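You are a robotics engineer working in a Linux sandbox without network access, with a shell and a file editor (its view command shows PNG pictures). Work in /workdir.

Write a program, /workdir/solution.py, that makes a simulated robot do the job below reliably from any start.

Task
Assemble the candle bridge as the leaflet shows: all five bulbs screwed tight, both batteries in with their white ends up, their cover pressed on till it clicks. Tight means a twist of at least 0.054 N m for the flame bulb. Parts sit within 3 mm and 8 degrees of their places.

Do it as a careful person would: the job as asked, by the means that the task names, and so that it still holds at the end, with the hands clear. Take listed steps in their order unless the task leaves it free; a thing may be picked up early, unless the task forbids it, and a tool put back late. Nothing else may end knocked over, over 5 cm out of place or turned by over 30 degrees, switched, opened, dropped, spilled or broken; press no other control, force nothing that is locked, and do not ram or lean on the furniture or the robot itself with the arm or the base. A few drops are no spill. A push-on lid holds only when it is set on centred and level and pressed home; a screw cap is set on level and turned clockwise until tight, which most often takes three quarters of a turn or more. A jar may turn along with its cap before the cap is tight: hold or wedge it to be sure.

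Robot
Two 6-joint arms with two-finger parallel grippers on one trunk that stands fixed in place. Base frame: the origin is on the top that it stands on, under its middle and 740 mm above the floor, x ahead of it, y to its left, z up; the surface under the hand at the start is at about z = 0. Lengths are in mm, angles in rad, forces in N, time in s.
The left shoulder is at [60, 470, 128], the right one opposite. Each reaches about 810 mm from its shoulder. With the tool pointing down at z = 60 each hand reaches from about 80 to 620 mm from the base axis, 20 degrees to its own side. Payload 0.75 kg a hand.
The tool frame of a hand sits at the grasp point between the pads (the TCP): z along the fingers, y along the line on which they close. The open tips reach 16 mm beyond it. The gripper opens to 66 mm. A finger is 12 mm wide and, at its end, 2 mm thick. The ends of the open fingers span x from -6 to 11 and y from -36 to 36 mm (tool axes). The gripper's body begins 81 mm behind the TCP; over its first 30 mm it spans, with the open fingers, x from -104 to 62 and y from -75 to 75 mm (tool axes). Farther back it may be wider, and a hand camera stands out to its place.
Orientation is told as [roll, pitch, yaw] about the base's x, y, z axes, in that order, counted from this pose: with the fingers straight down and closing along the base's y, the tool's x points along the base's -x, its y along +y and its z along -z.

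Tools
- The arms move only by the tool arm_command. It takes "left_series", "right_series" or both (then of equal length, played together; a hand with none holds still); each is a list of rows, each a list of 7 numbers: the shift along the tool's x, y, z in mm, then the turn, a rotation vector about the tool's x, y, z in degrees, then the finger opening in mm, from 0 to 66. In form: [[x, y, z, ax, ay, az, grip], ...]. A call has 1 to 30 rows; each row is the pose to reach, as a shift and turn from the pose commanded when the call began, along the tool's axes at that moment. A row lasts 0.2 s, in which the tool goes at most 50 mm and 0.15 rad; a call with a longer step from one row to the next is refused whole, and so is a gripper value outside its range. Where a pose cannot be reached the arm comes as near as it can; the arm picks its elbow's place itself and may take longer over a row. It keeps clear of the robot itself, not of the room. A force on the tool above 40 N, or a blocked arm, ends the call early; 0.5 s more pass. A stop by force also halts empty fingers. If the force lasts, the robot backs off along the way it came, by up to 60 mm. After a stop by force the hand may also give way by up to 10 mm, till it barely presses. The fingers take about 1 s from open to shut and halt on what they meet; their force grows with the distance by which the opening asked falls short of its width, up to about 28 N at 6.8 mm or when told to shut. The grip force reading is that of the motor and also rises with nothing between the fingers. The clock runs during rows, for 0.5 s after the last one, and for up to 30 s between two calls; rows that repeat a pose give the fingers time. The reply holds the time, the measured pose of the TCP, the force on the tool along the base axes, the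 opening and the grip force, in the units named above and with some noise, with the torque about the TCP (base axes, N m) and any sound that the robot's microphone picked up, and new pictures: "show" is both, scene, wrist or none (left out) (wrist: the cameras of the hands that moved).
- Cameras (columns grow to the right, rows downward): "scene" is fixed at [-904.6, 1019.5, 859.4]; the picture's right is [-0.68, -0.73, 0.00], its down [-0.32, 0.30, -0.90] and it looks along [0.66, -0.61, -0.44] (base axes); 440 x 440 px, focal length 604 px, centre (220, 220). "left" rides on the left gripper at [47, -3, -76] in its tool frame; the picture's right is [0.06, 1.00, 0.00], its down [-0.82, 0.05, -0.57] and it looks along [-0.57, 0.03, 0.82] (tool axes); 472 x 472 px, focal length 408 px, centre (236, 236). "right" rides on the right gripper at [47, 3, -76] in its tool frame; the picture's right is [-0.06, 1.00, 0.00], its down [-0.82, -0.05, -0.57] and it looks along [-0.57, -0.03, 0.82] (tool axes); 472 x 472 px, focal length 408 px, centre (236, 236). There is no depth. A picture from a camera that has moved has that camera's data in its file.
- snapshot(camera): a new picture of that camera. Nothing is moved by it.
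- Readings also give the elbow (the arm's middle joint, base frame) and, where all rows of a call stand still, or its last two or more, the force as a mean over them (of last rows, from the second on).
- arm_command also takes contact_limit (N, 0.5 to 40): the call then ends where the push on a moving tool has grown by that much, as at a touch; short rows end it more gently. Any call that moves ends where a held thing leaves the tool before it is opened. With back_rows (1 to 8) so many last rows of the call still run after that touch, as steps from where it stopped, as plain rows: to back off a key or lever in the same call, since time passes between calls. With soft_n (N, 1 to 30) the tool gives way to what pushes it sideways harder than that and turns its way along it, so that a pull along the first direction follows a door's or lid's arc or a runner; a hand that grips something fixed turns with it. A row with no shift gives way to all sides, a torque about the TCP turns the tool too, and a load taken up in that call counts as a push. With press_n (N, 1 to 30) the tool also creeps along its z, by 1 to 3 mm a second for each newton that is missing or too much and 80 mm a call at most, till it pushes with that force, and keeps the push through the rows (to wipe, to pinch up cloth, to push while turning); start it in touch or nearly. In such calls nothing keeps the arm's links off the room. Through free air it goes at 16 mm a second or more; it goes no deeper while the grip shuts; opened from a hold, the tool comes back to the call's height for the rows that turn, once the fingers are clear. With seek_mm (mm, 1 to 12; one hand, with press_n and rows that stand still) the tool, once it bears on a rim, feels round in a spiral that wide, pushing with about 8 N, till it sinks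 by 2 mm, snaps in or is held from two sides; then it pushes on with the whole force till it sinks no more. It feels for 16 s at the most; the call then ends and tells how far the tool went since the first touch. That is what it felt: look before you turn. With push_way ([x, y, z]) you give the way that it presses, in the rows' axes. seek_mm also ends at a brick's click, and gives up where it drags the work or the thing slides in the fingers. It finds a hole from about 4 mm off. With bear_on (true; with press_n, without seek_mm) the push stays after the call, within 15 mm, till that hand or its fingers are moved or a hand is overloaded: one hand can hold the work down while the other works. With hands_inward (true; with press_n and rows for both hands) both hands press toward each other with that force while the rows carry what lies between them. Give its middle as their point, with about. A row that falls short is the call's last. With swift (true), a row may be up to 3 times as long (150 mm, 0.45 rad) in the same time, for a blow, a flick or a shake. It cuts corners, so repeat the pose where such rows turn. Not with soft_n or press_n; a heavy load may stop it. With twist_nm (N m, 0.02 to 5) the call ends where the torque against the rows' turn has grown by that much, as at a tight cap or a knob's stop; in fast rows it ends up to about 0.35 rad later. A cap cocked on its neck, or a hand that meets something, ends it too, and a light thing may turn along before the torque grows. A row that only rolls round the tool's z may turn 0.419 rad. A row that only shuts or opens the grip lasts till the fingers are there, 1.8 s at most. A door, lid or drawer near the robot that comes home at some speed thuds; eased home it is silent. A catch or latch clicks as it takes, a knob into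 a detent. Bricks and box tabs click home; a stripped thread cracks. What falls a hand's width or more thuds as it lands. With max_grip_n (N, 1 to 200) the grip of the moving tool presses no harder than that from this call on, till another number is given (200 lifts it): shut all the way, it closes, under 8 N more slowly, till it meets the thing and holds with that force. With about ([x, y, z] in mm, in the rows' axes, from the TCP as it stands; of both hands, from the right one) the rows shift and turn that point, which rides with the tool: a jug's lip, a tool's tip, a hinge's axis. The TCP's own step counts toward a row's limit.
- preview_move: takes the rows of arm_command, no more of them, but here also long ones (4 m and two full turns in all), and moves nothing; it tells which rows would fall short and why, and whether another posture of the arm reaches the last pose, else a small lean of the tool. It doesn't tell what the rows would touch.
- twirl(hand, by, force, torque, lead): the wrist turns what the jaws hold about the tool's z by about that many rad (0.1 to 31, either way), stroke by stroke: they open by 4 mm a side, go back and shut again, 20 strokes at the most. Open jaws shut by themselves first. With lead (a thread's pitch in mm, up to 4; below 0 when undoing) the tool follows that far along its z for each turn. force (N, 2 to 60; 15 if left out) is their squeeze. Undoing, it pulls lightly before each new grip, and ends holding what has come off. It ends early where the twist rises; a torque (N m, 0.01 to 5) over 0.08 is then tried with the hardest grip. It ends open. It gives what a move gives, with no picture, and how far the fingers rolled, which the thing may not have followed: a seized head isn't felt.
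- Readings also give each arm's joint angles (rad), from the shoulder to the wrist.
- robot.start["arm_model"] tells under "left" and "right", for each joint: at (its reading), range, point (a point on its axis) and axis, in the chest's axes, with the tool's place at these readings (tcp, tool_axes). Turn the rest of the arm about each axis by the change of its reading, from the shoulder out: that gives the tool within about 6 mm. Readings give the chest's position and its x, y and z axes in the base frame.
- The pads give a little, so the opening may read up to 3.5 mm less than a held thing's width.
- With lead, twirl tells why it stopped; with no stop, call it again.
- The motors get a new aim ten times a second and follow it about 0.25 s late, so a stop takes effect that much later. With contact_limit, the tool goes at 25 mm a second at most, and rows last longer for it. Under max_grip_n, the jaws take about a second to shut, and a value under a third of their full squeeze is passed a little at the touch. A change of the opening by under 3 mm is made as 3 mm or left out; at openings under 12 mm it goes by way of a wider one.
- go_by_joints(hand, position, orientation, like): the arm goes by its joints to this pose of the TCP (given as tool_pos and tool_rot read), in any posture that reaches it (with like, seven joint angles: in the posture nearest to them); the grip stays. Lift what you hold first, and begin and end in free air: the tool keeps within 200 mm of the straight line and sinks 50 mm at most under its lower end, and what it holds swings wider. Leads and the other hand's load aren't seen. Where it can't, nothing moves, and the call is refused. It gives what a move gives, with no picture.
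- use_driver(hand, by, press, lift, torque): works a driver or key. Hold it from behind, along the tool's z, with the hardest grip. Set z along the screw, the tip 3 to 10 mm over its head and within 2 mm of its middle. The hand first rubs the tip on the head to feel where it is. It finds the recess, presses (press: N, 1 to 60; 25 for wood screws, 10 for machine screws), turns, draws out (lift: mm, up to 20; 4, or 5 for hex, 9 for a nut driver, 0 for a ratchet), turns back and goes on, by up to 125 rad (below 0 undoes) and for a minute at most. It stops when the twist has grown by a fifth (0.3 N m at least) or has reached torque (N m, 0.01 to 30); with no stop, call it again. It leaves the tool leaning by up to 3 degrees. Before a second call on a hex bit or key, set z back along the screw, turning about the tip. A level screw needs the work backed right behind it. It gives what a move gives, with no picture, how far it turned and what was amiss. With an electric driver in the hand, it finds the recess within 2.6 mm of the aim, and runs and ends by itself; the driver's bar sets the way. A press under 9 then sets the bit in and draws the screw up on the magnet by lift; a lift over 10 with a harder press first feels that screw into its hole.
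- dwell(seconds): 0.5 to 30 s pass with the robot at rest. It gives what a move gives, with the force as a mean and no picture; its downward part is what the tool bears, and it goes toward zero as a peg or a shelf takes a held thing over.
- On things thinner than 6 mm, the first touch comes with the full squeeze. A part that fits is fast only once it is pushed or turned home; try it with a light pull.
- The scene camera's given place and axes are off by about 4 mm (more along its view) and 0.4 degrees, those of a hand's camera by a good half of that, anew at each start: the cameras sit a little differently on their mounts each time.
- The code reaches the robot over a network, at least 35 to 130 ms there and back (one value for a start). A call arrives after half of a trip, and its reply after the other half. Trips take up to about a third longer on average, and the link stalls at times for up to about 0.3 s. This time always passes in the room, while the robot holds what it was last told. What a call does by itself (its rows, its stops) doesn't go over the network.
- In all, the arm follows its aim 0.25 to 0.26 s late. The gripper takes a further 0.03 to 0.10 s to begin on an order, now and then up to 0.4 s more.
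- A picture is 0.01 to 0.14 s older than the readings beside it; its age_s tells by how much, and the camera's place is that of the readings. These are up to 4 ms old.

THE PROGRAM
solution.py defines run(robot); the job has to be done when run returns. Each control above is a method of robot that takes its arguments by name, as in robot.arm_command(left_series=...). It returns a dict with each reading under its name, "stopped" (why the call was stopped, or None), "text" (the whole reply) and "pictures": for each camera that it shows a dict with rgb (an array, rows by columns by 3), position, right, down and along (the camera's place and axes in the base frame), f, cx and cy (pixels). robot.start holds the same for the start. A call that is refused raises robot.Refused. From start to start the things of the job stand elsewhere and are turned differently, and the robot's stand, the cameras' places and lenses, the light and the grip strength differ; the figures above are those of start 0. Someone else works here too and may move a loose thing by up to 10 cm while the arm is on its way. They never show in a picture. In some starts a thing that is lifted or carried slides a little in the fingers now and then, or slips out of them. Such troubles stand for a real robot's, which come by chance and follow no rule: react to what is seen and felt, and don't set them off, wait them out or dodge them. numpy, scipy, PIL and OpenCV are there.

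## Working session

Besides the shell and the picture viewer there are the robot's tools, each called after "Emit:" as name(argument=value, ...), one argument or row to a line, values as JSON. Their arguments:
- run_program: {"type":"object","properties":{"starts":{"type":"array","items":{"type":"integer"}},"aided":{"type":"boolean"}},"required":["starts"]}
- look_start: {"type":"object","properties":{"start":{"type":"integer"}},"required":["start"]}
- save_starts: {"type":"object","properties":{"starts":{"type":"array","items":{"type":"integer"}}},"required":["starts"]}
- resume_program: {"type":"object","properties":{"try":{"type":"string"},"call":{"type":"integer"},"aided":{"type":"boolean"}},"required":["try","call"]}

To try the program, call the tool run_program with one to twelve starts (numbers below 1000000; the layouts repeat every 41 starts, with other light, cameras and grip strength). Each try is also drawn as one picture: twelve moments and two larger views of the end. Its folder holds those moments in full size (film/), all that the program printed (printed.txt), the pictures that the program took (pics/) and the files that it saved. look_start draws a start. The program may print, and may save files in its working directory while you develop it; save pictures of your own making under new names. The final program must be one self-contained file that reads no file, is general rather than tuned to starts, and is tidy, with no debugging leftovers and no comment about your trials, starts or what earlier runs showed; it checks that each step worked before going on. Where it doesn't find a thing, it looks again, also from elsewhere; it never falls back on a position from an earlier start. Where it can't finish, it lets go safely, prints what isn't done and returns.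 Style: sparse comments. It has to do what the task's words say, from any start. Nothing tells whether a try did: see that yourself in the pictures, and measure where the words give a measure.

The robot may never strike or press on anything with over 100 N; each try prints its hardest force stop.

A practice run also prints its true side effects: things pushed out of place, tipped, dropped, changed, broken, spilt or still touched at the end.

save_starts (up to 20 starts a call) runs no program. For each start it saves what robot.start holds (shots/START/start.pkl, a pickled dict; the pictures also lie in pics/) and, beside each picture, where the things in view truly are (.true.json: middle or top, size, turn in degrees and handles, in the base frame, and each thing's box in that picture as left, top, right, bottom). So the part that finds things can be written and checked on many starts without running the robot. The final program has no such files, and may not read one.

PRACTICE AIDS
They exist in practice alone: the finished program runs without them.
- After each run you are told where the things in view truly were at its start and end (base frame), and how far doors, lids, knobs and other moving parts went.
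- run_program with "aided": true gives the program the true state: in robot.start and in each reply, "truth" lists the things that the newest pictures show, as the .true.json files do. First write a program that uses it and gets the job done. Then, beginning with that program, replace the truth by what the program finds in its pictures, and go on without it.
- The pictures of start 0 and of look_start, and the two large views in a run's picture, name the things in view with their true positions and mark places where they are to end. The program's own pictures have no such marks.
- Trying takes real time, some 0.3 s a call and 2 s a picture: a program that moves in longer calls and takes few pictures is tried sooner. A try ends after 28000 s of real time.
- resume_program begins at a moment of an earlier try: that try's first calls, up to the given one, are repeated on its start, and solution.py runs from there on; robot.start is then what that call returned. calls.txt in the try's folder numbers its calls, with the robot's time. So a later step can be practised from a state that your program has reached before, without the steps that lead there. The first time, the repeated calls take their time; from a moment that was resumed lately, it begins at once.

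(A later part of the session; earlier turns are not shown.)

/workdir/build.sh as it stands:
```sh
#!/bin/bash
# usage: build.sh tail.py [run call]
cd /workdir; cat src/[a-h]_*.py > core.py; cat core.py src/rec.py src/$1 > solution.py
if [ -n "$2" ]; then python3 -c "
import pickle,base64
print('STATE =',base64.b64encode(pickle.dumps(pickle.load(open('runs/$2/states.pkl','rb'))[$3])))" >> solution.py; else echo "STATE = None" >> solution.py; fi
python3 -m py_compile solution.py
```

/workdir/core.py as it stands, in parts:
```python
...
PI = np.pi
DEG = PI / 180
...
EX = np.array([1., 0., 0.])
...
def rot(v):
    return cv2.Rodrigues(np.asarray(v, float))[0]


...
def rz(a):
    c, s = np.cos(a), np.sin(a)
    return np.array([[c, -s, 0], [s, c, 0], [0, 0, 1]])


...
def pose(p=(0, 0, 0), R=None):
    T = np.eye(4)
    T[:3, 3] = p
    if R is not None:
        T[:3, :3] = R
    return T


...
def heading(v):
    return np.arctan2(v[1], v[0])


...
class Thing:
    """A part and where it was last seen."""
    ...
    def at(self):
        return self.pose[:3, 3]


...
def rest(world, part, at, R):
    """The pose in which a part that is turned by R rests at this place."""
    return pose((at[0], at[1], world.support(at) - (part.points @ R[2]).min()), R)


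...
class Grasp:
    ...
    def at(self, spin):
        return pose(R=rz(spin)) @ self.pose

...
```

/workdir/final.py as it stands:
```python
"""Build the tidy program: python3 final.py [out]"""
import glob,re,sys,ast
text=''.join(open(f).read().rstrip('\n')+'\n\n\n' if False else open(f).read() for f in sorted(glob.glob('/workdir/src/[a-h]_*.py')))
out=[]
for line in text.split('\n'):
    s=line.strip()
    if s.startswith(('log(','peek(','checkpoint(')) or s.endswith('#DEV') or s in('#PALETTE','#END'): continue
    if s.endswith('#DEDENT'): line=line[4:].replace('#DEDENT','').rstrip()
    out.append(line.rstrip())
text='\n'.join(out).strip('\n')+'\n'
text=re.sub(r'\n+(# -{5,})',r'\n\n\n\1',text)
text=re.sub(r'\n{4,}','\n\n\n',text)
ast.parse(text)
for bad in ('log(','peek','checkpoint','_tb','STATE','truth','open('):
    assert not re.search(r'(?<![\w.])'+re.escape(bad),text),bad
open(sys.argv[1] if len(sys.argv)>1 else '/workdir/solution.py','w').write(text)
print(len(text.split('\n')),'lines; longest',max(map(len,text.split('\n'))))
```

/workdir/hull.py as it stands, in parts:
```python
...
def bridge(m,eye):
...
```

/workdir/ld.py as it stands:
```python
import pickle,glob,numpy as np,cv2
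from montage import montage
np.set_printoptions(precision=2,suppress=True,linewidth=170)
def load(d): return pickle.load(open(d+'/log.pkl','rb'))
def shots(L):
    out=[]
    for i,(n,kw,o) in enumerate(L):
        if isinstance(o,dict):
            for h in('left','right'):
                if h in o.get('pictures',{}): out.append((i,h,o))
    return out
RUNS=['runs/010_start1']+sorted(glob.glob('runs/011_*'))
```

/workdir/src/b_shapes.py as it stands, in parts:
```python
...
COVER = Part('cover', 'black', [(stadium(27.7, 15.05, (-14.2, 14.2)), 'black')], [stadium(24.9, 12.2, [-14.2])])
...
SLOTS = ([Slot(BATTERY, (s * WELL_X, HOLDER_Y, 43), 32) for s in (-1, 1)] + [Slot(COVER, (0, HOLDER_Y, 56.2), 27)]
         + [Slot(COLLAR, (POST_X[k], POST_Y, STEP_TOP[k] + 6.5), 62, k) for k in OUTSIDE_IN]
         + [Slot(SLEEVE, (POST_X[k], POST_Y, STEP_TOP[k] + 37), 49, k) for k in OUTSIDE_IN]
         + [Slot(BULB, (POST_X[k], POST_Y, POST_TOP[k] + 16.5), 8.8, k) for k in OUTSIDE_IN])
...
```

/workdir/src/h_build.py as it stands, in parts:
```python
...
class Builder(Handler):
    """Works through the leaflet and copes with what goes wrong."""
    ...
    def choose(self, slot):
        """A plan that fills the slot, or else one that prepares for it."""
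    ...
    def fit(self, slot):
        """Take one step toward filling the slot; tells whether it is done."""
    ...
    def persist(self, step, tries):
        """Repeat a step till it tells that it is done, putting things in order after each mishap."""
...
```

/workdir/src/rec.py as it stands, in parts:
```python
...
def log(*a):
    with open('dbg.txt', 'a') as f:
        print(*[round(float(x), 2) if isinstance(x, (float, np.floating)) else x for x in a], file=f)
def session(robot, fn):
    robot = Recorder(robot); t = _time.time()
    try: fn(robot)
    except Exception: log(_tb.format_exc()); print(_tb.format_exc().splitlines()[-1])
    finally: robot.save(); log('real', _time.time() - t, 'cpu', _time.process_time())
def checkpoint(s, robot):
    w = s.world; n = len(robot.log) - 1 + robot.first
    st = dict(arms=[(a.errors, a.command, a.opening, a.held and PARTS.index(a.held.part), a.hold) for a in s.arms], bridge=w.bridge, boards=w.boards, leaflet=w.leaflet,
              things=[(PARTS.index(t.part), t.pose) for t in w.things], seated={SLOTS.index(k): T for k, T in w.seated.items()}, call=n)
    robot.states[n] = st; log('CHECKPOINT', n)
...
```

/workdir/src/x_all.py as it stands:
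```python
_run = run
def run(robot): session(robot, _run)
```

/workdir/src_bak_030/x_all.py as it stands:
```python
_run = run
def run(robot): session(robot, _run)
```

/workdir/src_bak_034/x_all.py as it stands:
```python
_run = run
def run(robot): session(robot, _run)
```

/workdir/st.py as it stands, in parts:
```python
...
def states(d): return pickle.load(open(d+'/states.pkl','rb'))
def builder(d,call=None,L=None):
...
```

Emit:
run_program(
  starts=[206,207,208,209,211,212],
)

```text
start 206: the program ran to its end; ended at 651 s after 334 calls; force stops 0; side effects: none; picture: runs/040_start206/film.png
truly, at the start (base frame, mm): candle bridge middle [236.0, -32.0, 64.0], turned -169.0 degrees; candle collar middle [131.0, 213.0, 15.0], turned -112.0 degrees; candle sleeve middle [408.0, 229.0, 32.0], turned 107.0 degrees; candle sleeve middle [280.0, 471.0, 11.0], turned 179.0 degrees; candle collar middle [187.0, 399.0, 15.0], turned -54.0 degrees; candle sleeve middle [318.0, 337.0, 32.0], turned 115.0 degrees; candle collar middle [323.0, 226.0, 15.0], turned -153.0 degrees; candle sleeve middle [268.0, 279.0, 32.0], turned -121.0 degrees; candle collar middle [436.0, 369.0, 13.0], turned 153.0 degrees; candle sleeve middle [413.0, 272.0, 32.0], turned -102.0 degrees; battery middle [386.0, -232.0, 33.0], turned 59.0 degrees; battery middle [440.0, -386.0, 25.0], turned -87.0 degrees; flame bulb middle [190.0, -425.0, 34.0], turned -57.0 degrees; flame bulb middle [117.0, -297.0, 26.0], turned 41.0 degrees; flame bulb middle [113.0, -214.0, 26.0], turned -148.0 degrees; flame bulb middle [313.0, -235.0, 34.0], turned -30.0 degrees
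truly, at the end (base frame, mm): candle bridge middle [236.0, -32.0, 64.0], turned -169.0 degrees; candle collar middle [131.0, 213.0, 15.0], turned -112.0 degrees; candle sleeve middle [408.0, 229.0, 32.0], turned 107.0 degrees; candle collar middle [142.0, 291.0, 15.0], turned -69.0 degrees; candle sleeve middle [280.0, 471.0, 11.0], turned 179.0 degrees; candle collar middle [187.0, 399.0, 15.0], turned -54.0 degrees; candle sleeve middle [318.0, 337.0, 32.0], turned 115.0 degrees; candle collar middle [323.0, 226.0, 15.0], turned -153.0 degrees; candle sleeve middle [268.0, 279.0, 32.0], turned -121.0 degrees; candle collar middle [436.0, 369.0, 13.0], turned 153.0 degrees; candle sleeve middle [413.0, 272.0, 32.0], turned -102.0 degrees; battery middle [216.0, 1.0, 41.0], turned 50.0 degrees; flame bulb middle [190.0, -425.0, 34.0], turned -57.0 degrees; flame bulb middle [117.0, -297.0, 26.0], turned 41.0 degrees; flame bulb middle [113.0, -214.0, 26.0], turned -148.0 degrees; flame bulb middle [313.0, -235.0, 34.0], turned -30.0 degrees
Stopped: no headway.
Not fitted: cover (1), collar (5), sleeve (5), bulb (5).

start 207: the program ran to its end; ended at 1152 s after 639 calls; force stops 0; side effects: none; picture: runs/040_start207/film.png
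truly, at the start (base frame, mm): candle bridge middle [220.0, -84.0, 64.0], turned -151.0 degrees; candle collar middle [172.0, 148.0, 12.0], turned -1.0 degrees; candle sleeve middle [258.0, 348.0, 32.0], turned -68.0 degrees; candle collar middle [243.0, 214.0, 15.0], turned -170.0 degrees; candle sleeve middle [287.0, 421.0, 11.0], turned 0.0 degrees; candle collar middle [250.0, 137.0, 15.0], turned -90.0 degrees; candle sleeve middle [381.0, 247.0, 32.0], turned -80.0 degrees; candle collar middle [332.0, 112.0, 12.0], turned 9.0 degrees; candle sleeve middle [457.0, 319.0, 32.0], turned -11.0 degrees; candle collar middle [396.0, 385.0, 13.0], turned 122.0 degrees; candle sleeve middle [462.0, 214.0, 32.0], turned 164.0 degrees; battery middle [437.0, -425.0, 33.0], turned -163.0 degrees; battery middle [352.0, -376.0, 33.0], turned 43.0 degrees; flame bulb middle [203.0, -332.0, 34.0], turned -78.0 degrees; flame bulb middle [218.0, -403.0, 34.0], turned 126.0 degrees; flame bulb middle [533.0, -385.0, 9.0], turned -94.0 degrees
truly, at the end (base frame, mm): candle bridge middle [223.0, -49.0, 64.0], turned -164.0 degrees; candle collar middle [177.0, -93.0, 55.0], turned -150.0 degrees; candle sleeve middle [177.0, -93.0, 85.0], turned 116.0 degrees; candle collar middle [284.0, -63.0, 55.0], turned -62.0 degrees; candle sleeve middle [231.0, -78.0, 103.0], turned 71.0 degrees; candle collar middle [124.0, -107.0, 37.0], turned -164.0 degrees; candle sleeve middle [285.0, -62.0, 85.0], turned -48.0 degrees; candle collar middle [338.0, -47.0, 37.0], turned 99.0 degrees; candle sleeve middle [339.0, -48.0, 67.0], turned -53.0 degrees; candle collar middle [231.0, -78.0, 73.0], turned -96.0 degrees; candle sleeve middle [123.0, -108.0, 67.0], turned 95.0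 degrees; flame bulb middle [285.0, -63.0, 127.0], turned -57.0 degrees; flame bulb middle [177.0, -93.0, 127.0], turned 157.0 degrees; flame bulb middle [123.0, -108.0, 109.0], turned -58.0 degrees; flame bulb middle [231.0, -78.0, 145.0], turned 57.0 degrees; flame bulb middle [339.0, -48.0, 109.0], turned 93.0 degrees
The candle bridge is assembled.

start 208: the program ran to its end; ended at 1247 s after 657 calls; force stops 0; side effects: none; picture: runs/040_start208/film.png
truly, at the start (base frame, mm): candle bridge middle [314.0, -35.0, 64.0], turned -15.0 degrees; candle collar middle [179.0, 203.0, 7.0], turned -135.0 degrees; candle sleeve middle [490.0, 318.0, 32.0], turned -165.0 degrees; candle collar middle [129.0, 275.0, 7.0], turned -141.0 degrees; candle sleeve middle [352.0, 349.0, 32.0], turned 93.0 degrees; candle collar middle [294.0, 264.0, 15.0], turned 59.0 degrees; candle sleeve middle [409.0, 342.0, 32.0], turned -59.0 degrees; candle collar middle [424.0, 261.0, 15.0], turned -14.0 degrees; candle sleeve middle [517.0, 247.0, 32.0], turned 179.0 degrees; candle sleeve middle [322.0, 189.0, 32.0], turned 166.0 degrees; battery middle [443.0, -442.0, 33.0], turned -55.0 degrees; battery middle [499.0, -290.0, 33.0], turned 24.0 degrees; flame bulb middle [197.0, -230.0, 9.0], turned -104.0 degrees; flame bulb middle [295.0, -132.0, 9.0], turned -4.0 degrees; flame bulb middle [275.0, -403.0, 34.0], turned 10.0 degrees; flame bulb middle [512.0, -390.0, 34.0], turned 100.0 degrees
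truly, at the end (base frame, mm): candle bridge middle [240.0, -31.0, 64.0], turned -165.0 degrees; candle collar middle [302.0, -45.0, 55.0], turned 15.0 degrees; candle sleeve middle [356.0, -31.0, 67.0], turned 146.0 degrees; candle collar middle [248.0, -60.0, 73.0], turned 14.0 degrees; candle sleeve middle [248.0, -60.0, 103.0], turned -174.0 degrees; candle collar middle [356.0, -31.0, 37.0], turned -176.0 degrees; candle sleeve middle [194.0, -74.0, 85.0], turned 7.0 degrees; candle collar middle [194.0, -75.0, 55.0], turned 142.0 degrees; candle sleeve middle [302.0, -46.0, 85.0], turned 139.0 degrees; candle collar middle [140.0, -90.0, 37.0], turned 162.0 degrees; candle sleeve middle [140.0, -89.0, 67.0], turned 127.0 degrees; flame bulb middle [248.0, -60.0, 145.0], turned 109.0 degrees; flame bulb middle [194.0, -75.0, 127.0], turned 124.0 degrees; flame bulb middle [302.0, -46.0, 127.0], turned -31.0 degrees; flame bulb middle [140.0, -90.0, 109.0], turned 21.0 degrees; flame bulb middle [356.0, -31.0, 109.0], turned 86.0 degrees
The candle bridge is assembled.

start 209: the program ran to its end; ended at 1167 s after 646 calls; force stops 0; side effects: none; picture: runs/040_start209/film.png
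truly, at the start (base frame, mm): candle bridge middle [334.0, 12.0, 64.0], turned 165.0 degrees; candle collar middle [79.0, 339.0, 7.0], turned -126.0 degrees; candle sleeve middle [469.0, 336.0, 32.0], turned 21.0 degrees; candle collar middle [268.0, 207.0, 15.0], turned -12.0 degrees; candle sleeve middle [415.0, 417.0, 32.0], turned 44.0 degrees; candle collar middle [527.0, 340.0, 15.0], turned 127.0 degrees; candle sleeve middle [402.0, 369.0, 32.0], turned -124.0 degrees; candle collar middle [354.0, 223.0, 15.0], turned -167.0 degrees; candle sleeve middle [499.0, 277.0, 32.0], turned -63.0 degrees; battery middle [500.0, -371.0, 33.0], turned 151.0 degrees; battery middle [403.0, -201.0, 33.0], turned -114.0 degrees; flame bulb middle [202.0, -253.0, 26.0], turned -26.0 degrees; flame bulb middle [242.0, -221.0, 34.0], turned 58.0 degrees; flame bulb middle [222.0, -372.0, 26.0], turned -157.0 degrees; flame bulb middle [383.0, -376.0, 34.0], turned 77.0 degrees; flame bulb middle [341.0, -438.0, 34.0], turned 92.0 degrees
truly, at the end (base frame, mm): candle bridge middle [240.0, -31.0, 64.0], turned -166.0 degrees; candle collar middle [248.0, -60.0, 73.0], turned 37.0 degrees; candle sleeve middle [302.0, -46.0, 85.0], turned -60.0 degrees; candle collar middle [302.0, -46.0, 55.0], turned 140.0 degrees; candle sleeve middle [248.0, -60.0, 103.0], turned 138.0 degrees; candle collar middle [194.0, -74.0, 55.0], turned 163.0 degrees; candle sleeve middle [139.0, -88.0, 67.0], turned 42.0 degrees; candle collar middle [139.0, -88.0, 37.0], turned -134.0 degrees; candle sleeve middle [193.0, -74.0, 85.0], turned -57.0 degrees; candle collar middle [356.0, -33.0, 37.0], turned -39.0 degrees; candle sleeve middle [356.0, -32.0, 67.0], turned -116.0 degrees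; flame bulb middle [193.0, -74.0, 127.0], turned 12.0 degrees; flame bulb middle [139.0, -87.0, 109.0], turned -63.0 degrees; flame bulb middle [248.0, -60.0, 145.0], turned -144.0 degrees; flame bulb middle [356.0, -32.0, 109.0], turned 78.0 degrees; flame bulb middle [302.0, -46.0, 127.0], turned 121.0 degrees
The candle bridge is assembled.

start 211: the program ran to its end; ended at 1144 s after 648 calls; force stops 0; side effects: none; picture: runs/040_start211/film.png
truly, at the start (base frame, mm): candle bridge middle [272.0, -10.0, 64.0], turned -51.0 degrees; candle collar middle [199.0, 251.0, 7.0], turned 90.0 degrees; candle sleeve middle [486.0, 262.0, 32.0], turned 108.0 degrees; candle collar middle [218.0, 427.0, 11.0], turned 2.0 degrees; candle sleeve middle [500.0, 191.0, 32.0], turned 33.0 degrees; candle collar middle [242.0, 356.0, 15.0], turned -36.0 degrees; candle collar middle [306.0, 366.0, 15.0], turned -96.0 degrees; candle sleeve middle [555.0, 267.0, 24.0], turned 2.0 degrees; candle collar middle [422.0, 257.0, 15.0], turned 148.0 degrees; battery middle [528.0, -367.0, 33.0], turned -74.0 degrees; battery middle [516.0, -450.0, 25.0], turned 161.0 degrees; flame bulb middle [215.0, -379.0, 26.0], turned -19.0 degrees; flame bulb middle [231.0, -279.0, 34.0], turned 57.0 degrees; flame bulb middle [289.0, -423.0, 34.0], turned 35.0 degrees; flame bulb middle [483.0, -276.0, 34.0], turned -160.0 degrees; flame bulb middle [336.0, -394.0, 34.0], turned 132.0 degrees
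truly, at the end (base frame, mm): candle bridge middle [258.0, -89.0, 64.0], turned 15.0 degrees; candle collar middle [197.0, -75.0, 55.0], turned -109.0 degrees; candle sleeve middle [142.0, -89.0, 67.0], turned 41.0 degrees; candle collar middle [251.0, -61.0, 73.0], turned 105.0 degrees; candle sleeve middle [359.0, -31.0, 67.0], turned -8.0 degrees; candle collar middle [305.0, -46.0, 55.0], turned 152.0 degrees; candle sleeve middle [304.0, -45.0, 85.0], turned 88.0 degrees; candle collar middle [359.0, -32.0, 37.0], turned -44.0 degrees; candle sleeve middle [197.0, -75.0, 85.0], turned -64.0 degrees; candle sleeve middle [251.0, -61.0, 103.0], turned 9.0 degrees; flame bulb middle [250.0, -60.0, 145.0], turned -18.0 degrees; flame bulb middle [196.0, -75.0, 127.0], turned 52.0 degrees; flame bulb middle [304.0, -46.0, 127.0], turned 53.0 degrees; flame bulb middle [359.0, -31.0, 109.0], turned 149.0 degrees; battery cover middle [267.0, -124.0, 56.0], turned -166.0 degrees; parts board middle [380.0, -310.0, 12.0], turned -90.0 degrees
The candle bridge is assembled.

start 212: the program ran to its end; ended at 1168 s after 639 calls; force stops 0; side effects: none; picture: runs/040_start212/film.png
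truly, at the start (base frame, mm): candle bridge middle [287.0, -5.0, 64.0], turned -36.0 degrees; candle collar middle [287.0, 390.0, 15.0], turned -174.0 degrees; candle sleeve middle [497.0, 415.0, 32.0], turned 91.0 degrees; candle collar middle [174.0, 373.0, 7.0], turned -156.0 degrees; candle sleeve middle [335.0, 468.0, 11.0], turned 180.0 degrees; candle collar middle [217.0, 255.0, 11.0], turned -15.0 degrees; candle sleeve middle [501.0, 319.0, 32.0], turned -126.0 degrees; candle collar middle [390.0, 434.0, 13.0], turned -108.0 degrees; candle sleeve middle [442.0, 415.0, 32.0], turned -113.0 degrees; candle collar middle [401.0, 183.0, 15.0], turned -168.0 degrees; candle sleeve middle [504.0, 210.0, 32.0], turned 137.0 degrees; battery middle [476.0, -397.0, 33.0], turned 34.0 degrees; flame bulb middle [223.0, -376.0, 34.0], turned 37.0 degrees; flame bulb middle [173.0, -220.0, 9.0], turned 87.0 degrees; flame bulb middle [337.0, -316.0, 34.0], turned -40.0 degrees; flame bulb middle [490.0, -289.0, 34.0], turned -16.0 degrees
truly, at the end (base frame, mm): candle bridge middle [251.0, -86.0, 64.0], turned 14.0 degrees; candle collar middle [352.0, -30.0, 37.0], turned -61.0 degrees; candle sleeve middle [190.0, -70.0, 85.0], turned 18.0 degrees; candle collar middle [244.0, -57.0, 73.0], turned -38.0 degrees; candle sleeve middle [244.0, -56.0, 103.0], turned 1.0 degrees; candle collar middle [298.0, -44.0, 55.0], turned -140.0 degrees; candle sleeve middle [136.0, -83.0, 67.0], turned 164.0 degrees; candle collar middle [189.0, -70.0, 55.0], turned 107.0 degrees; candle sleeve middle [299.0, -43.0, 85.0], turned 102.0 degrees; candle collar middle [135.0, -84.0, 37.0], turned 170.0 degrees; candle sleeve middle [353.0, -30.0, 67.0], turned 105.0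 degrees; flame bulb middle [298.0, -43.0, 127.0], turned 47.0 degrees; flame bulb middle [244.0, -57.0, 145.0], turned -84.0 degrees; flame bulb middle [190.0, -70.0, 127.0], turned -49.0 degrees; flame bulb middle [353.0, -30.0, 109.0], turned -27.0 degrees; flame bulb middle [135.0, -83.0, 109.0], turned -125.0 degrees
The candle bridge is assembled.
```

```bash
cd /workdir && cp solution.py solution_040.py && sed -n 370,445p runs/035_start64/dbg.txt | cut -c1-150
```

```text
    seen bulb 0.68 74 3838 0.75 [-0.03 -0.04  0.35 -0.28 -0.24 -0.01]
CHECKPOINT 527
SLOT 16 bulb
  pick bulb right [ 189.68 -452.47   34.33] up 1.00 lean 38 cost 13.66 score 0.71 68 [ 0.2   0.6  -0.17 -0.07 -0.26 -1.11]
    at [ 1.12  0.12 -1.62 -0.01 -0.22 -0.01] [2.6 2.1 6.8]
    grip 17.1 19.6
    load 0.70 49 [ 0.54  0.04 -0.64  0.03 -0.72 -0.  ]
    bridge 0.76 432 [ 0.43  1.28 -0.18 -0.1  -0.09  0.14]
    load 0.72 49 [ 0.04 -0.01 -0.06  0.07 -1.28  0.09]
    bridge 0.75 501 [-0.29 -0.22  0.05  0.03  0.06 -0.08]
    down 10 [-0.34  0.07 -0.03  0.31  0.13  0.21]
    down 5 [ 0.8  -0.11 -1.45 -0.08 -0.08  0.24]
    down -4.5 [ 1.15  0.18  5.2   0.12 -0.81  0.21] [ 1.1 13.1 15.1]
    down -8 [ 1.81  0.32  8.73  0.81 -1.73  0.46] [-0.9 -1.4 11.2]
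    STALLED
    load 0.69 50 [ 0.34  0.03 -1.2   0.13  1.15  0.09]
    bridge 0.75 489 [-0.09 -0.04 -0.14  0.02 -0.01  0.  ]
    down 10 [-1.06  0.5  -1.68 -0.46  0.24 -0.33]
    down 5 [ 0.45 -0.05  2.23 -0.47  0.28 -0.51]
    down -4.5 [ 0.74 -0.74  6.85  0.05 -0.3  -0.28] [ 4.8 20.2  6.6]
    STALLED
    load 0.64 50 [ 0.27 -0.02 -0.82  0.32  0.    0.27]
    bridge 0.74 516 [ 0.03 -0.04  0.08 -0.02  0.02 -0.01]
    down 10 [-0.78  0.6  -0.19  0.18 -0.32  0.26]
    down 5 [ 0.13 -0.26  0.32 -0.1  -0.56  0.22]
    down -4.5 [ 1.13  0.3   7.44  0.04 -1.57  0.46] [-0.6  7.5 15.1]
    STALLED
    load 0.72 50 [-0.15  0.05  0.54 -0.08  1.94 -0.03]
    bridge 0.76 515 [-0.08  0.07 -0.51  0.01  0.03  0.08]
    down 10 [ 0.59 -0.17 -0.81 -0.63 -0.15 -0.39]
    down 5 [-0.12 -0.12  0.38 -0.45  0.03 -0.44]
    down -4.5 [ 0.13  0.57  3.77  0.12  0.04 -0.45] [2.1 9.5 4.6]
    down -8 [ 0.27  0.72  7.16  0.31 -0.56  0.21] [ 0.9 16.1 16.8]
    STALLED
    load 0.75 49 [-0.3  -0.    0.47  0.08  0.46  0.07]
    bridge 0.76 519 [-0.14  0.31  0.42  0.01 -0.13  0.25]
    down 10 [-0.15 -1.42  0.56  0.26 -0.16 -0.05]
    down 5 [-0.47  0.31  0.7   0.34  0.17  0.12]
    down -4.5 [ 1.89  1.87  6.7   0.43 -0.53  0.53] [ 1.2 11.5 13.9]
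    STALLED
    load 0.66 50 [ 0.18  0.03 -0.62 -0.05 -2.43  0.01]
    bridge 0.77 499 [-0.13 -0.02 -0.07 -0.02  0.06  0.01]
    down 10 [ 0.94 -0.99  1.2   0.57  0.37  0.17]
    down 5 [ 1.07 -0.1   0.47  0.92 -0.1   0.4 ]
    down -4.5 [ 1.    0.05  6.88  0.8  -1.12  0.75] [ 0.7  9.6 17.5]
    STALLED
    load 0.60 50 [ 0.18  0.02 -0.59 -0.05 -0.04 -0.02]
      peek peek_09_load.png
    bridge 0.79 509 [-0.04  0.38  0.29  0.06  0.   -0.06]
    down 10 [-0.38  1.02  0.3   0.06  0.1   0.01]
    down 5 [-0.26 -0.54  0.61 -0.44  0.41 -0.27]
    down -4.5 [ 1.37 -0.33  7.14 -0.35 -1.08  0.19] [ 0.7 15.3 18.5]
    STALLED
    load 0.70 49 [-0.23 -0.07  0.79  0.11  2.62  0.11]
    bridge 0.75 503 [-0.23 -0.19 -0.76  0.    0.04  0.1 ]
    down 10 [ 0.04 -0.11 -1.57 -0.53 -0.28 -0.03]
    down 5 [-0.36 -0.07 -1.08 -0.14 -0.08 -0.17]
    down -4.5 [ 0.68  1.41  3.76  0.57 -0.09  0.34] [ 2.3 19.9  9.4]
    down -8 [ 0.68  1.52  7.27  1.12 -0.35  0.71] [ 3.3 10.4  5.7]
    STALLED
    load 0.69 50 [-0.29 -0.02  0.19 -0.14 -0.43 -0.11]
    bridge 0.74 510 [-0.49 -1.18  0.66 -0.08 -0.06 -0.16]
    down 10 [-0.11  0.58 -1.19 -0.13  0.46  0.01]
    down 5 [-0.47 -0.81  1.19 -0.34  0.15 -0.12]
    down -4.5 [ 0.75 -0.12  6.46  0.69 -0.88  0.13] [ 3.1 17.4 11.9]
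    STALLED
    load 0.79 49 [-0.06  0.02  0.18 -0.26  2.01 -0.18]
    bridge 0.77 517 [-0.06 -0.15  0.07 -0.03  0.08 -0.15]
    down 10 [-1.65 -0.62 -1.36 -0.47 -0.08  0.08]
    down 5 [ 0.25 -0.63  0.33 -0.18  0.08  0.18]
    down -4.5 [ 0.29 -0.23  2.36  0.32 -0.27  0.24] [ 5.  18.2  8. ]
    down -8 [ 0.42  0.11  5.88  0.82 -0.31  0.58] [ 2.4 16.4 11.3]
    load 0.71 49 [-0.08  0.01  0.07 -0.22 -0.51 -0.12]
    bridge 0.73 758 [ 0.09  0.23 -0.86 -0.11 -0.27  0.09]
    bridge 0.70 895 [0.08 0.15 0.2  0.   0.02 0.14]
    stroke [ 0.34 -0.86 -0.41] [ 0.13 -0.38 -2.15] [0.03 0.05 0.05 0.  ] 5.4 17.6
```

View /workdir/runs/040_start206/film.png

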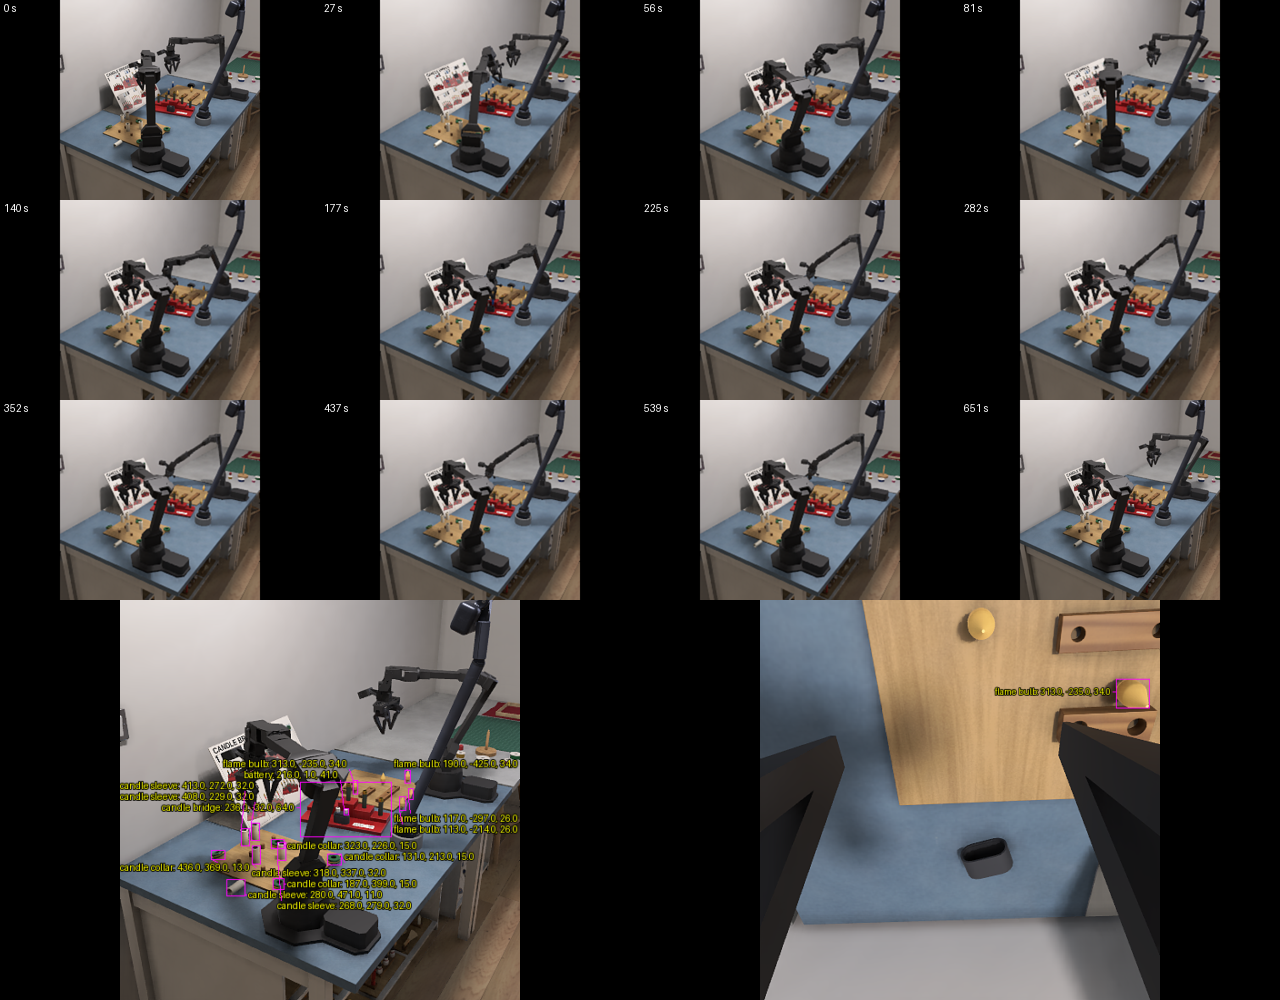

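```bash
cd /workdir && ls runs/040_start206 runs/040_start206/pics | head -12; ls runs/040_start206/pics | grep png | tr '\n' ' ' | sed 's/.png//g; s/_right/r/g; s/_left/l/g'; sed -n '75,82p' runs/040_start206/calls.txt | cut -c1-200; cat montage.py | head -20
```

```text
runs/040_start206:
calls.txt
film
film.png
pics
printed.txt
solution.py

runs/040_start206/pics:
000_left.json
000_left.png
000_right.json
000l 000r 000_scene 002l 004l 005l 007l 008l 010l 011l 014r 016r 017r 019r 020r 022r 023r 025r 026r 028r 029r 030r 032r 033r 036l 037l 039l 040l 041l 043l 044l 047r 055r 057r 063r 069r 071r 079r 080r 086r 093r 094r 102r 108r 109r 117r 123r 124r 132r 137r 138r 146r 152r 153r 161r 166r 167r 175r 180r 181r 189r 194r 196r 203r 209r 210r 217r 223r 224r 231r 237r 238r 245r 251r 252r 259r 265r 266r 273r 279r 280r 287r 292r 294r 301r 306r 307r 315r 320r 321r 329r 334r 335r 342r 348r 349r 356r 361r 362r 370r 375r 75 202.2 s arm_command
76 203.8 s arm_command
77 205.3 s arm_command
78 206.4 s arm_command
79 208.4 s arm_command
80 212.8 s arm_command
81 214.6 s arm_command
82 216.6 s arm_command
import sys, cv2, numpy as np
def montage(paths,out,cols=4,scale=1.0,labels=None):
    ims=[]
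    for i,p in enumerate(paths):
        im=cv2.imread(p) if isinstance(p,str) else p.copy()
        im=cv2.resize(im,None,fx=scale,fy=scale,interpolation=cv2.INTER_CUBIC if scale>1 else cv2.INTER_AREA)
        if labels: cv2.putText(im,str(labels[i]),(4,16),0,0.55,(0,255,255),2)
        ims.append(im)
    h=max(i.shape[0] for i in ims); w=max(i.shape[1] for i in ims)
    rows=(len(ims)+cols-1)//cols
    M=np.zeros((rows*h,cols*w,3),np.uint8)
    for k,im in enumerate(ims):
        M[k//cols*h:k//cols*h+im.shape[0],k%cols*w:k%cols*w+im.shape[1]]=im
    cv2.imwrite(out,M)
if __name__=='__main__':
    import os
    montage(sys.argv[4:],sys.argv[1],int(sys.argv[2]),float(sys.argv[3]),[os.path.basename(p)[:-4] for p in sys.argv[4:]])
```

```bash
cd /workdir && P=runs/040_start206/pics && python3 montage.py v.png 5 .6 $(for n in 030 032 071 079 080 086 093 094 102 108 109 117 123 124 132 137 138 146 152 153; do echo $P/${n}_right.png; done)
```

```text
(no output)
```

View /workdir/v.png

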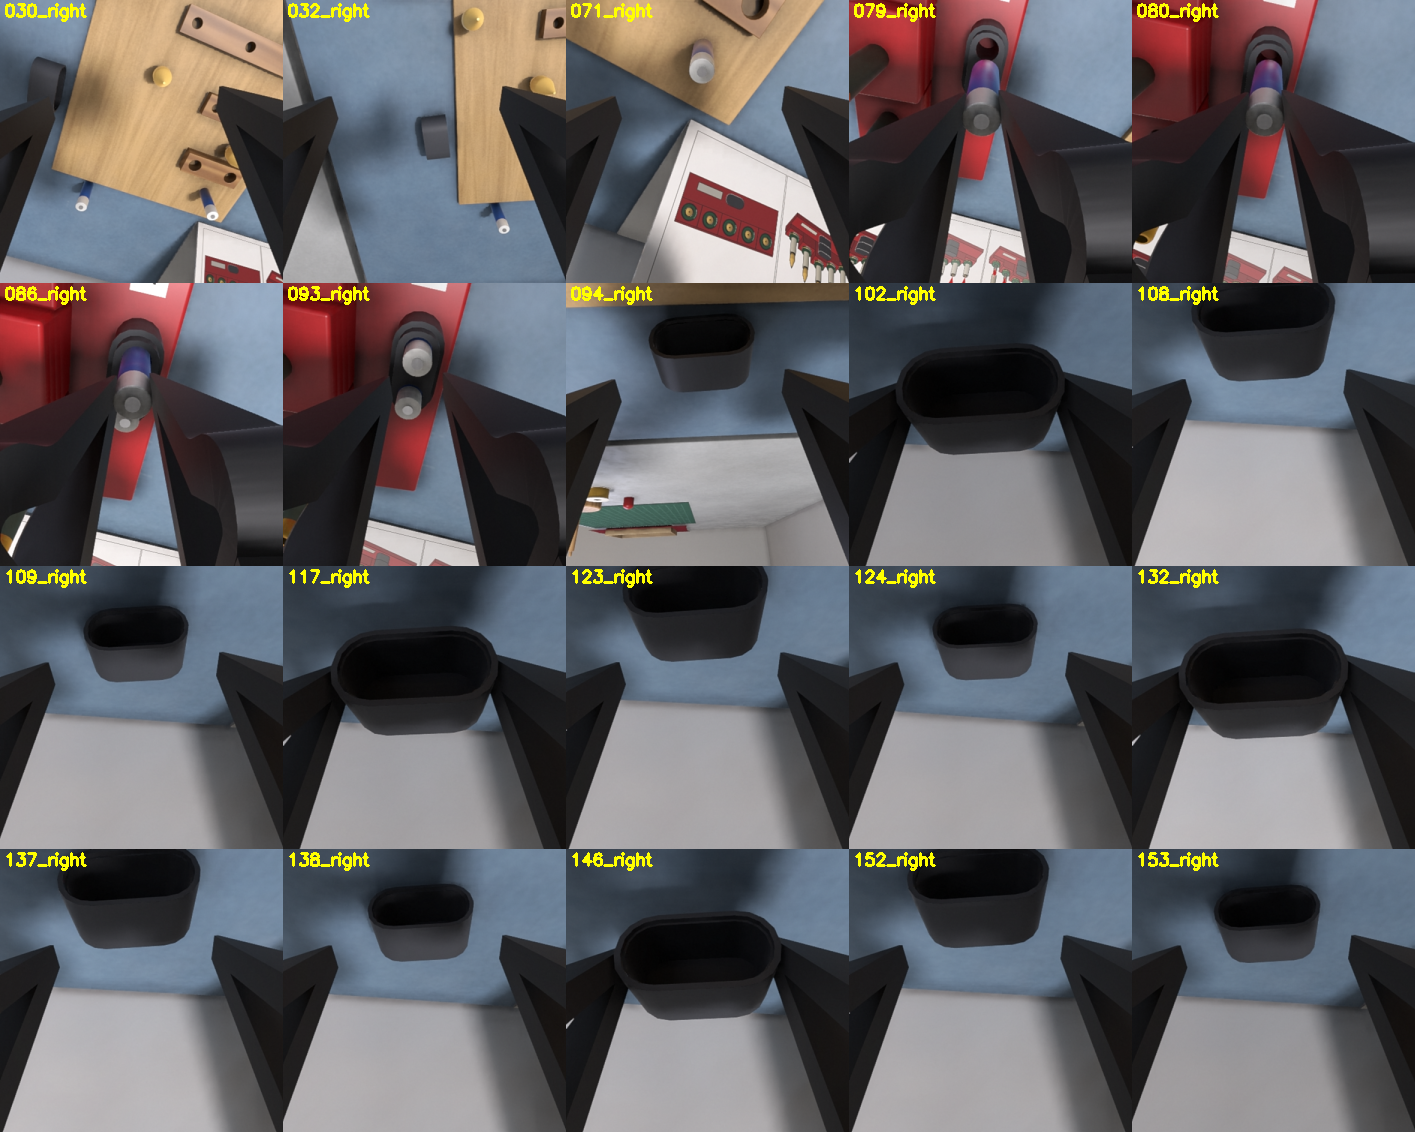

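```bash
cd /workdir && ls -d runs/*_start1 ; for d in runs/*_start1; do echo $d; sed -n '/SLOT 2 cover/,/SLOT 3/p' $d/dbg.txt 2>/dev/null | grep -E "pick|lay down|TROUBLE" | cut -c1-170; done; cat st.py; grep -h "pick cover" runs/0[23]*/dbg.txt | awk '{print $0}' | grep -v "up 1.00" | cut -c1-110 | head -20
```

```text
runs/002_start1
runs/010_start1
runs/014_start1
runs/025_start1
runs/002_start1
runs/010_start1
runs/014_start1
runs/025_start1
TROUBLE no cover can be taken choose
TROUBLE no cover can be taken choose
  pick cover right [ 321.97 -464.09   15.65] up -0.00 lean 38 cost 4.42 score 0.7 156 [ 0.71 -1.42  1.07 -0.08 -0.35 -0.04]
  lay down [ 435.  -500.    14.2] [0. 0. 1.]
  pick cover right [ 435.  -500.    14.2] up 1.00 lean 0 cost 2.58 score 0.92 158 [-1.55  1.29  2.63 -0.04 -0.01  0.16]
"""Offline: a Builder as it was at a checkpoint of a run."""
from ld import *
import core, time
from core import *
core.log=lambda *a: None
core.peek=lambda *a,**k: None
class R:
    def __init__(s,o): s.start=o
def states(d): return pickle.load(open(d+'/states.pkl','rb'))
def builder(d,call=None,L=None):
    S=states(d); st=S[min(S) if call is None else call]; L=L or load(d)
    s=Builder(R(L[0][2])); w=s.world
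    for a,(e,c,o,held,hold) in zip(s.arms,st['arms']):
        a.read(L[st['call']][2]); a.tune(e); a.calibrated=True; a.command,a.opening=c,o
    w.bridge=st['bridge']; w.furnish(st['boards'],st['leaflet'])
    w.things=[Thing(PARTS[k],T) for k,T in st['things']]; w.seated={SLOTS[k]:T for k,T in st['seated'].items()}
    s.L=L
    return s
def pic(s,i,side=None):
    o=s.L[i][2]
    for a in s.arms:
        if a.side in o.get('pictures',{}) and side in (None,a.side):
            a.read(o); return Picture(a,o['pictures'][a.side])
  pick cover right [ 321.97 -464.09   15.65] up -0.00 lean 38 cost 4.42 score 0.7 156 [ 0.71 -1.42  1.07 -0.08
  pick cover right [ 307.82 -165.9    15.03] up -0.11 lean 52 cost 13.75 score 0.04 160 [ 0.93  2.    1.01 -5.
  pick cover right [ 537.09 -269.     18.26] up 0.97 lean 10 cost 7.38 score 0.6 150 [-0.62  0.68  0.32  1.37 
  pick cover right [ 373.16 -398.64   21.25] up 0.98 lean 0 cost 2.92 score 0.0 152 [  0.09   0.8   -6.97 -11.
  pick cover right [ 372.73 -398.53   21.18] up 0.97 lean 0 cost 2.76 score 0.86 158 [ 1.12 -0.27  1.36  2.67 
  pick cover right [ 408.28 -496.71   20.31] up 0.96 lean 0 cost 2.78 score 0.82 155 [-0.68 -0.21 -0.15  0.64 
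  pick cover right [ 521.85 -310.52   15.08] up 0.98 lean 0 cost 3.96 score 0.22 166 [-2.59  0.59  4.19  6.59 
  pick cover right [ 521.28 -310.51   18.64] up 0.97 lean 0 cost 3.58 score 0.77 176 [-5.31 -0.86  5.75 -1.24 
  pick cover left [516.81 278.63  15.07] up -0.01 lean -62 cost 9.08 score 0.05 126 [  0.81   0.65   2.54 -16.
```

```bash
cd /workdir && ./build.sh x_all.py >/dev/null; python3 final.py >/dev/null; cat > t52.py <<'E'
from st import *
d='runs/025_start1'
S=states(d); print([(k,len(v['seated'])) for k,v in S.items()][:5])
call=[k for k,v in S.items() if len(v['seated'])==2][0]
s=builder(d,call); w=s.world
w.things=[t for t in w.things if t.part is not COVER]
R=rz(PI)@rot(PI/2*EX)
for R in (rz(PI)@rot(PI/2*EX), rz(0)@rot(PI/2*EX)):
    print('axis',R[:,2])
th=Thing(COVER,rest(w,COVER,(322,-464),rz(0)@rot(PI/2*EX))); w.things.append(th)
print(th.pose.round(2), w.bridge[:2,3], heading(w.bridge[:,0])/DEG)
for k in range(4):
    t=time.time()
    plan,direct=s.choose(SLOTS[2])
    print(k,direct,'%.1fs'%(time.time()-t),'cost',plan.cost,'lean',plan.grasp.lean/DEG,'w',plan.grasp.width,'->',plan.target.pose[:3,3],plan.target.pose[:3,2].round(2),plan.target.pose[:3,0].round(2))
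    if direct: break
    th.pose=plan.target.pose
E
python3 t52.py
```

```text
[(31, 0), (42, 0), (60, 1), (78, 2), (118, 3)]
axis [0. 1. 0.]
axis [ 0. -1.  0.]Traceback (most recent call last):
  File "/workdir/t52.py", line 10, in <module>
    th=Thing(COVER,rest(w,COVER,(322,-464),rz(0)@rot(PI/2*EX))); w.things.append(th)
                   ~~~~^^^^^^^^^^^^^^^^^^^^^^^^^^^^^^^^^^^^^^^
  File "/workdir/core.py", line 1022, in rest
    return pose((at[0], at[1], world.support(at) - (part.points @ R[2]).min()), R)
                               ~~~~~~~~~~~~~^^^^
  File "/workdir/core.py", line 871, in support
    local = apply(inv(self.bridge), at)[:2]
            ~~~~~^^^^^^^^^^^^^^^^^^^^^^
  File "/workdir/core.py", line 59, in apply
    return np.asarray(P, float) @ T[:3, :3].T + T[:3, 3]
           ~~~~~~~~~~~~~~~~~~~~~^~~~~~~~~~~~~
ValueError: matmul: Input operand 1 has a mismatch in its core dimension 0, with gufunc signature (n?,k),(k,m?)->(n?,m?) (size 3 is different from 2)
```

```bash
cd /workdir && sed -i 's/(322,-464)/(322,-464,0)/' t52.py && python3 t52.py
```

```text
[(31, 0), (42, 0), (60, 1), (78, 2), (118, 3)]
axis [0. 1. 0.]
axis [ 0. -1.  0.]
[[   1.      0.      0.    322.  ]
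 [   0.      0.     -1.   -464.  ]
 [   0.      1.      0.     15.05]
 [   0.      0.      0.      1.  ]] [238.33 -29.5 ] -165.18195080306242
0 False 1.3s cost 5.008002239721609 lean 38.0 w 55.4 -> [ 360.  -365.    22.2] [0. 0. 1.] [0.43 0.9  0.  ]
1 True 0.2s cost 3.0948629820817244 lean 0.0 w 55.4 -> [229.     5.4   55.94] [-0.  0.  1.] [-0.97 -0.26 -0.  ]
```

```bash
cd /workdir && cat src/x_all.py; sed -n 160,205p src/h_build.py; cat build.sh; cat > src/x_three.py <<'E'
def three(robot):
    b = Builder(robot)
    b.persist(b.survey, 2)
    for slot in SLOTS[:3]:
        checkpoint(b, robot); log('SLOT', SLOTS.index(slot), slot.part.name)
        log([(t.part.name, t.at.round(), round(t.score, 2)) for t in b.world.things])
        b.persist(lambda: b.fit(slot), 3)
def run(robot): session(robot, three)
E
./build.sh x_three.py
```

```text
_run = run
def run(robot): session(robot, _run)
                self.trouble = None
                if step() is not False:
                    return
            except Trouble as trouble:
                log('TROUBLE', trouble, _tb.extract_tb(trouble.__traceback__)[-1].name)
                self.trouble = trouble
        raise self.trouble or Trouble('no headway')

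    def assemble(self):
        world = self.world
        if world.bridge is None:  #DEV
            self.persist(self.survey, 2)  #DEDENT
        self.done = list(world.seated)  #DEV
        for slot in SLOTS:
            if slot in self.done: continue  #DEV
            checkpoint(self, self.robot)
            log('SLOT', SLOTS.index(slot), slot.part.name)
            if awkwardness(world.bridge) > 4.5 and self.hauls < 6 and not any(other.part is BULB for other in world.seated):
                with contextlib.suppress(Trouble):
                    self.persist(self.haul, 3)
            self.persist(lambda: self.fit(slot), 20)
            self.done.append(slot)

    def finish(self):
        """Let go of everything and take the hands clear."""
        for step in (self.withdraw, self.put_away, self.park):
            for arm in self.arms:
                with contextlib.suppress(Trouble):
                    step(arm)


def run(robot):
    builder = Builder(robot)
    if STATE: restore(builder, robot)  #DEV
    try:
        builder.assemble()
    except Trouble as trouble:
        print('Stopped: %s.' % trouble)
    finally:
        builder.finish()
        left = collections.Counter(slot.part.name for slot in SLOTS if slot not in builder.done)
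        print('Not fitted: %s.' % ', '.join('%s (%d)' % item for item in left.items()) if left else 'The candle bridge is assembled.')
#!/bin/bash
# usage: build.sh tail.py [run call]
cd /workdir; cat src/[a-h]_*.py > core.py; cat core.py src/rec.py src/$1 > solution.py
if [ -n "$2" ]; then python3 -c "
import pickle,base64
print('STATE =',base64.b64encode(pickle.dumps(pickle.load(open('runs/$2/states.pkl','rb'))[$3])))" >> solution.py; else echo "STATE = None" >> solution.py; fi
python3 -m py_compile solution.py
```

Emit:
run_program(
  starts=[206],
  aided=true,
)

```text
start 206: the program ran to its end; ended at 269 s after 110 calls; force stops 0; side effects: none; picture: runs/041_start206/film.png
truly, at the start (base frame, mm): candle bridge middle [236.0, -32.0, 64.0], turned -169.0 degrees; candle collar middle [131.0, 213.0, 15.0], turned -112.0 degrees; candle sleeve middle [408.0, 229.0, 32.0], turned 107.0 degrees; candle sleeve middle [280.0, 471.0, 11.0], turned 179.0 degrees; candle collar middle [187.0, 399.0, 15.0], turned -54.0 degrees; candle sleeve middle [318.0, 337.0, 32.0], turned 115.0 degrees; candle collar middle [323.0, 226.0, 15.0], turned -153.0 degrees; candle sleeve middle [268.0, 279.0, 32.0], turned -121.0 degrees; candle collar middle [436.0, 369.0, 13.0], turned 153.0 degrees; candle sleeve middle [413.0, 272.0, 32.0], turned -102.0 degrees; battery middle [386.0, -232.0, 33.0], turned 59.0 degrees; battery middle [440.0, -386.0, 25.0], turned -87.0 degrees; flame bulb middle [190.0, -425.0, 34.0], turned -57.0 degrees; flame bulb middle [117.0, -297.0, 26.0], turned 41.0 degrees; flame bulb middle [113.0, -214.0, 26.0], turned -148.0 degrees; flame bulb middle [313.0, -235.0, 34.0], turned -30.0 degrees
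truly, at the end (base frame, mm): candle bridge middle [236.0, -32.0, 64.0], turned -169.0 degrees; candle collar middle [131.0, 213.0, 15.0], turned -112.0 degrees; candle sleeve middle [408.0, 229.0, 32.0], turned 107.0 degrees; candle collar middle [142.0, 291.0, 15.0], turned -69.0 degrees; candle sleeve middle [280.0, 471.0, 11.0], turned 179.0 degrees; candle collar middle [187.0, 399.0, 15.0], turned -54.0 degrees; candle sleeve middle [318.0, 337.0, 32.0], turned 115.0 degrees; candle collar middle [323.0, 226.0, 15.0], turned -153.0 degrees; candle sleeve middle [268.0, 279.0, 32.0], turned -121.0 degrees; candle collar middle [436.0, 369.0, 13.0], turned 153.0 degrees; candle sleeve middle [413.0, 272.0, 32.0], turned -102.0 degrees; battery middle [215.0, 1.0, 41.0], turned 55.0 degrees; battery middle [242.0, 6.0, 41.0], turned -26.0 degrees; flame bulb middle [190.0, -425.0, 34.0], turned -57.0 degrees; flame bulb middle [117.0, -297.0, 26.0], turned 41.0 degrees; flame bulb middle [113.0, -214.0, 26.0], turned -148.0 degrees
<run_path>.Trouble: no headway
```

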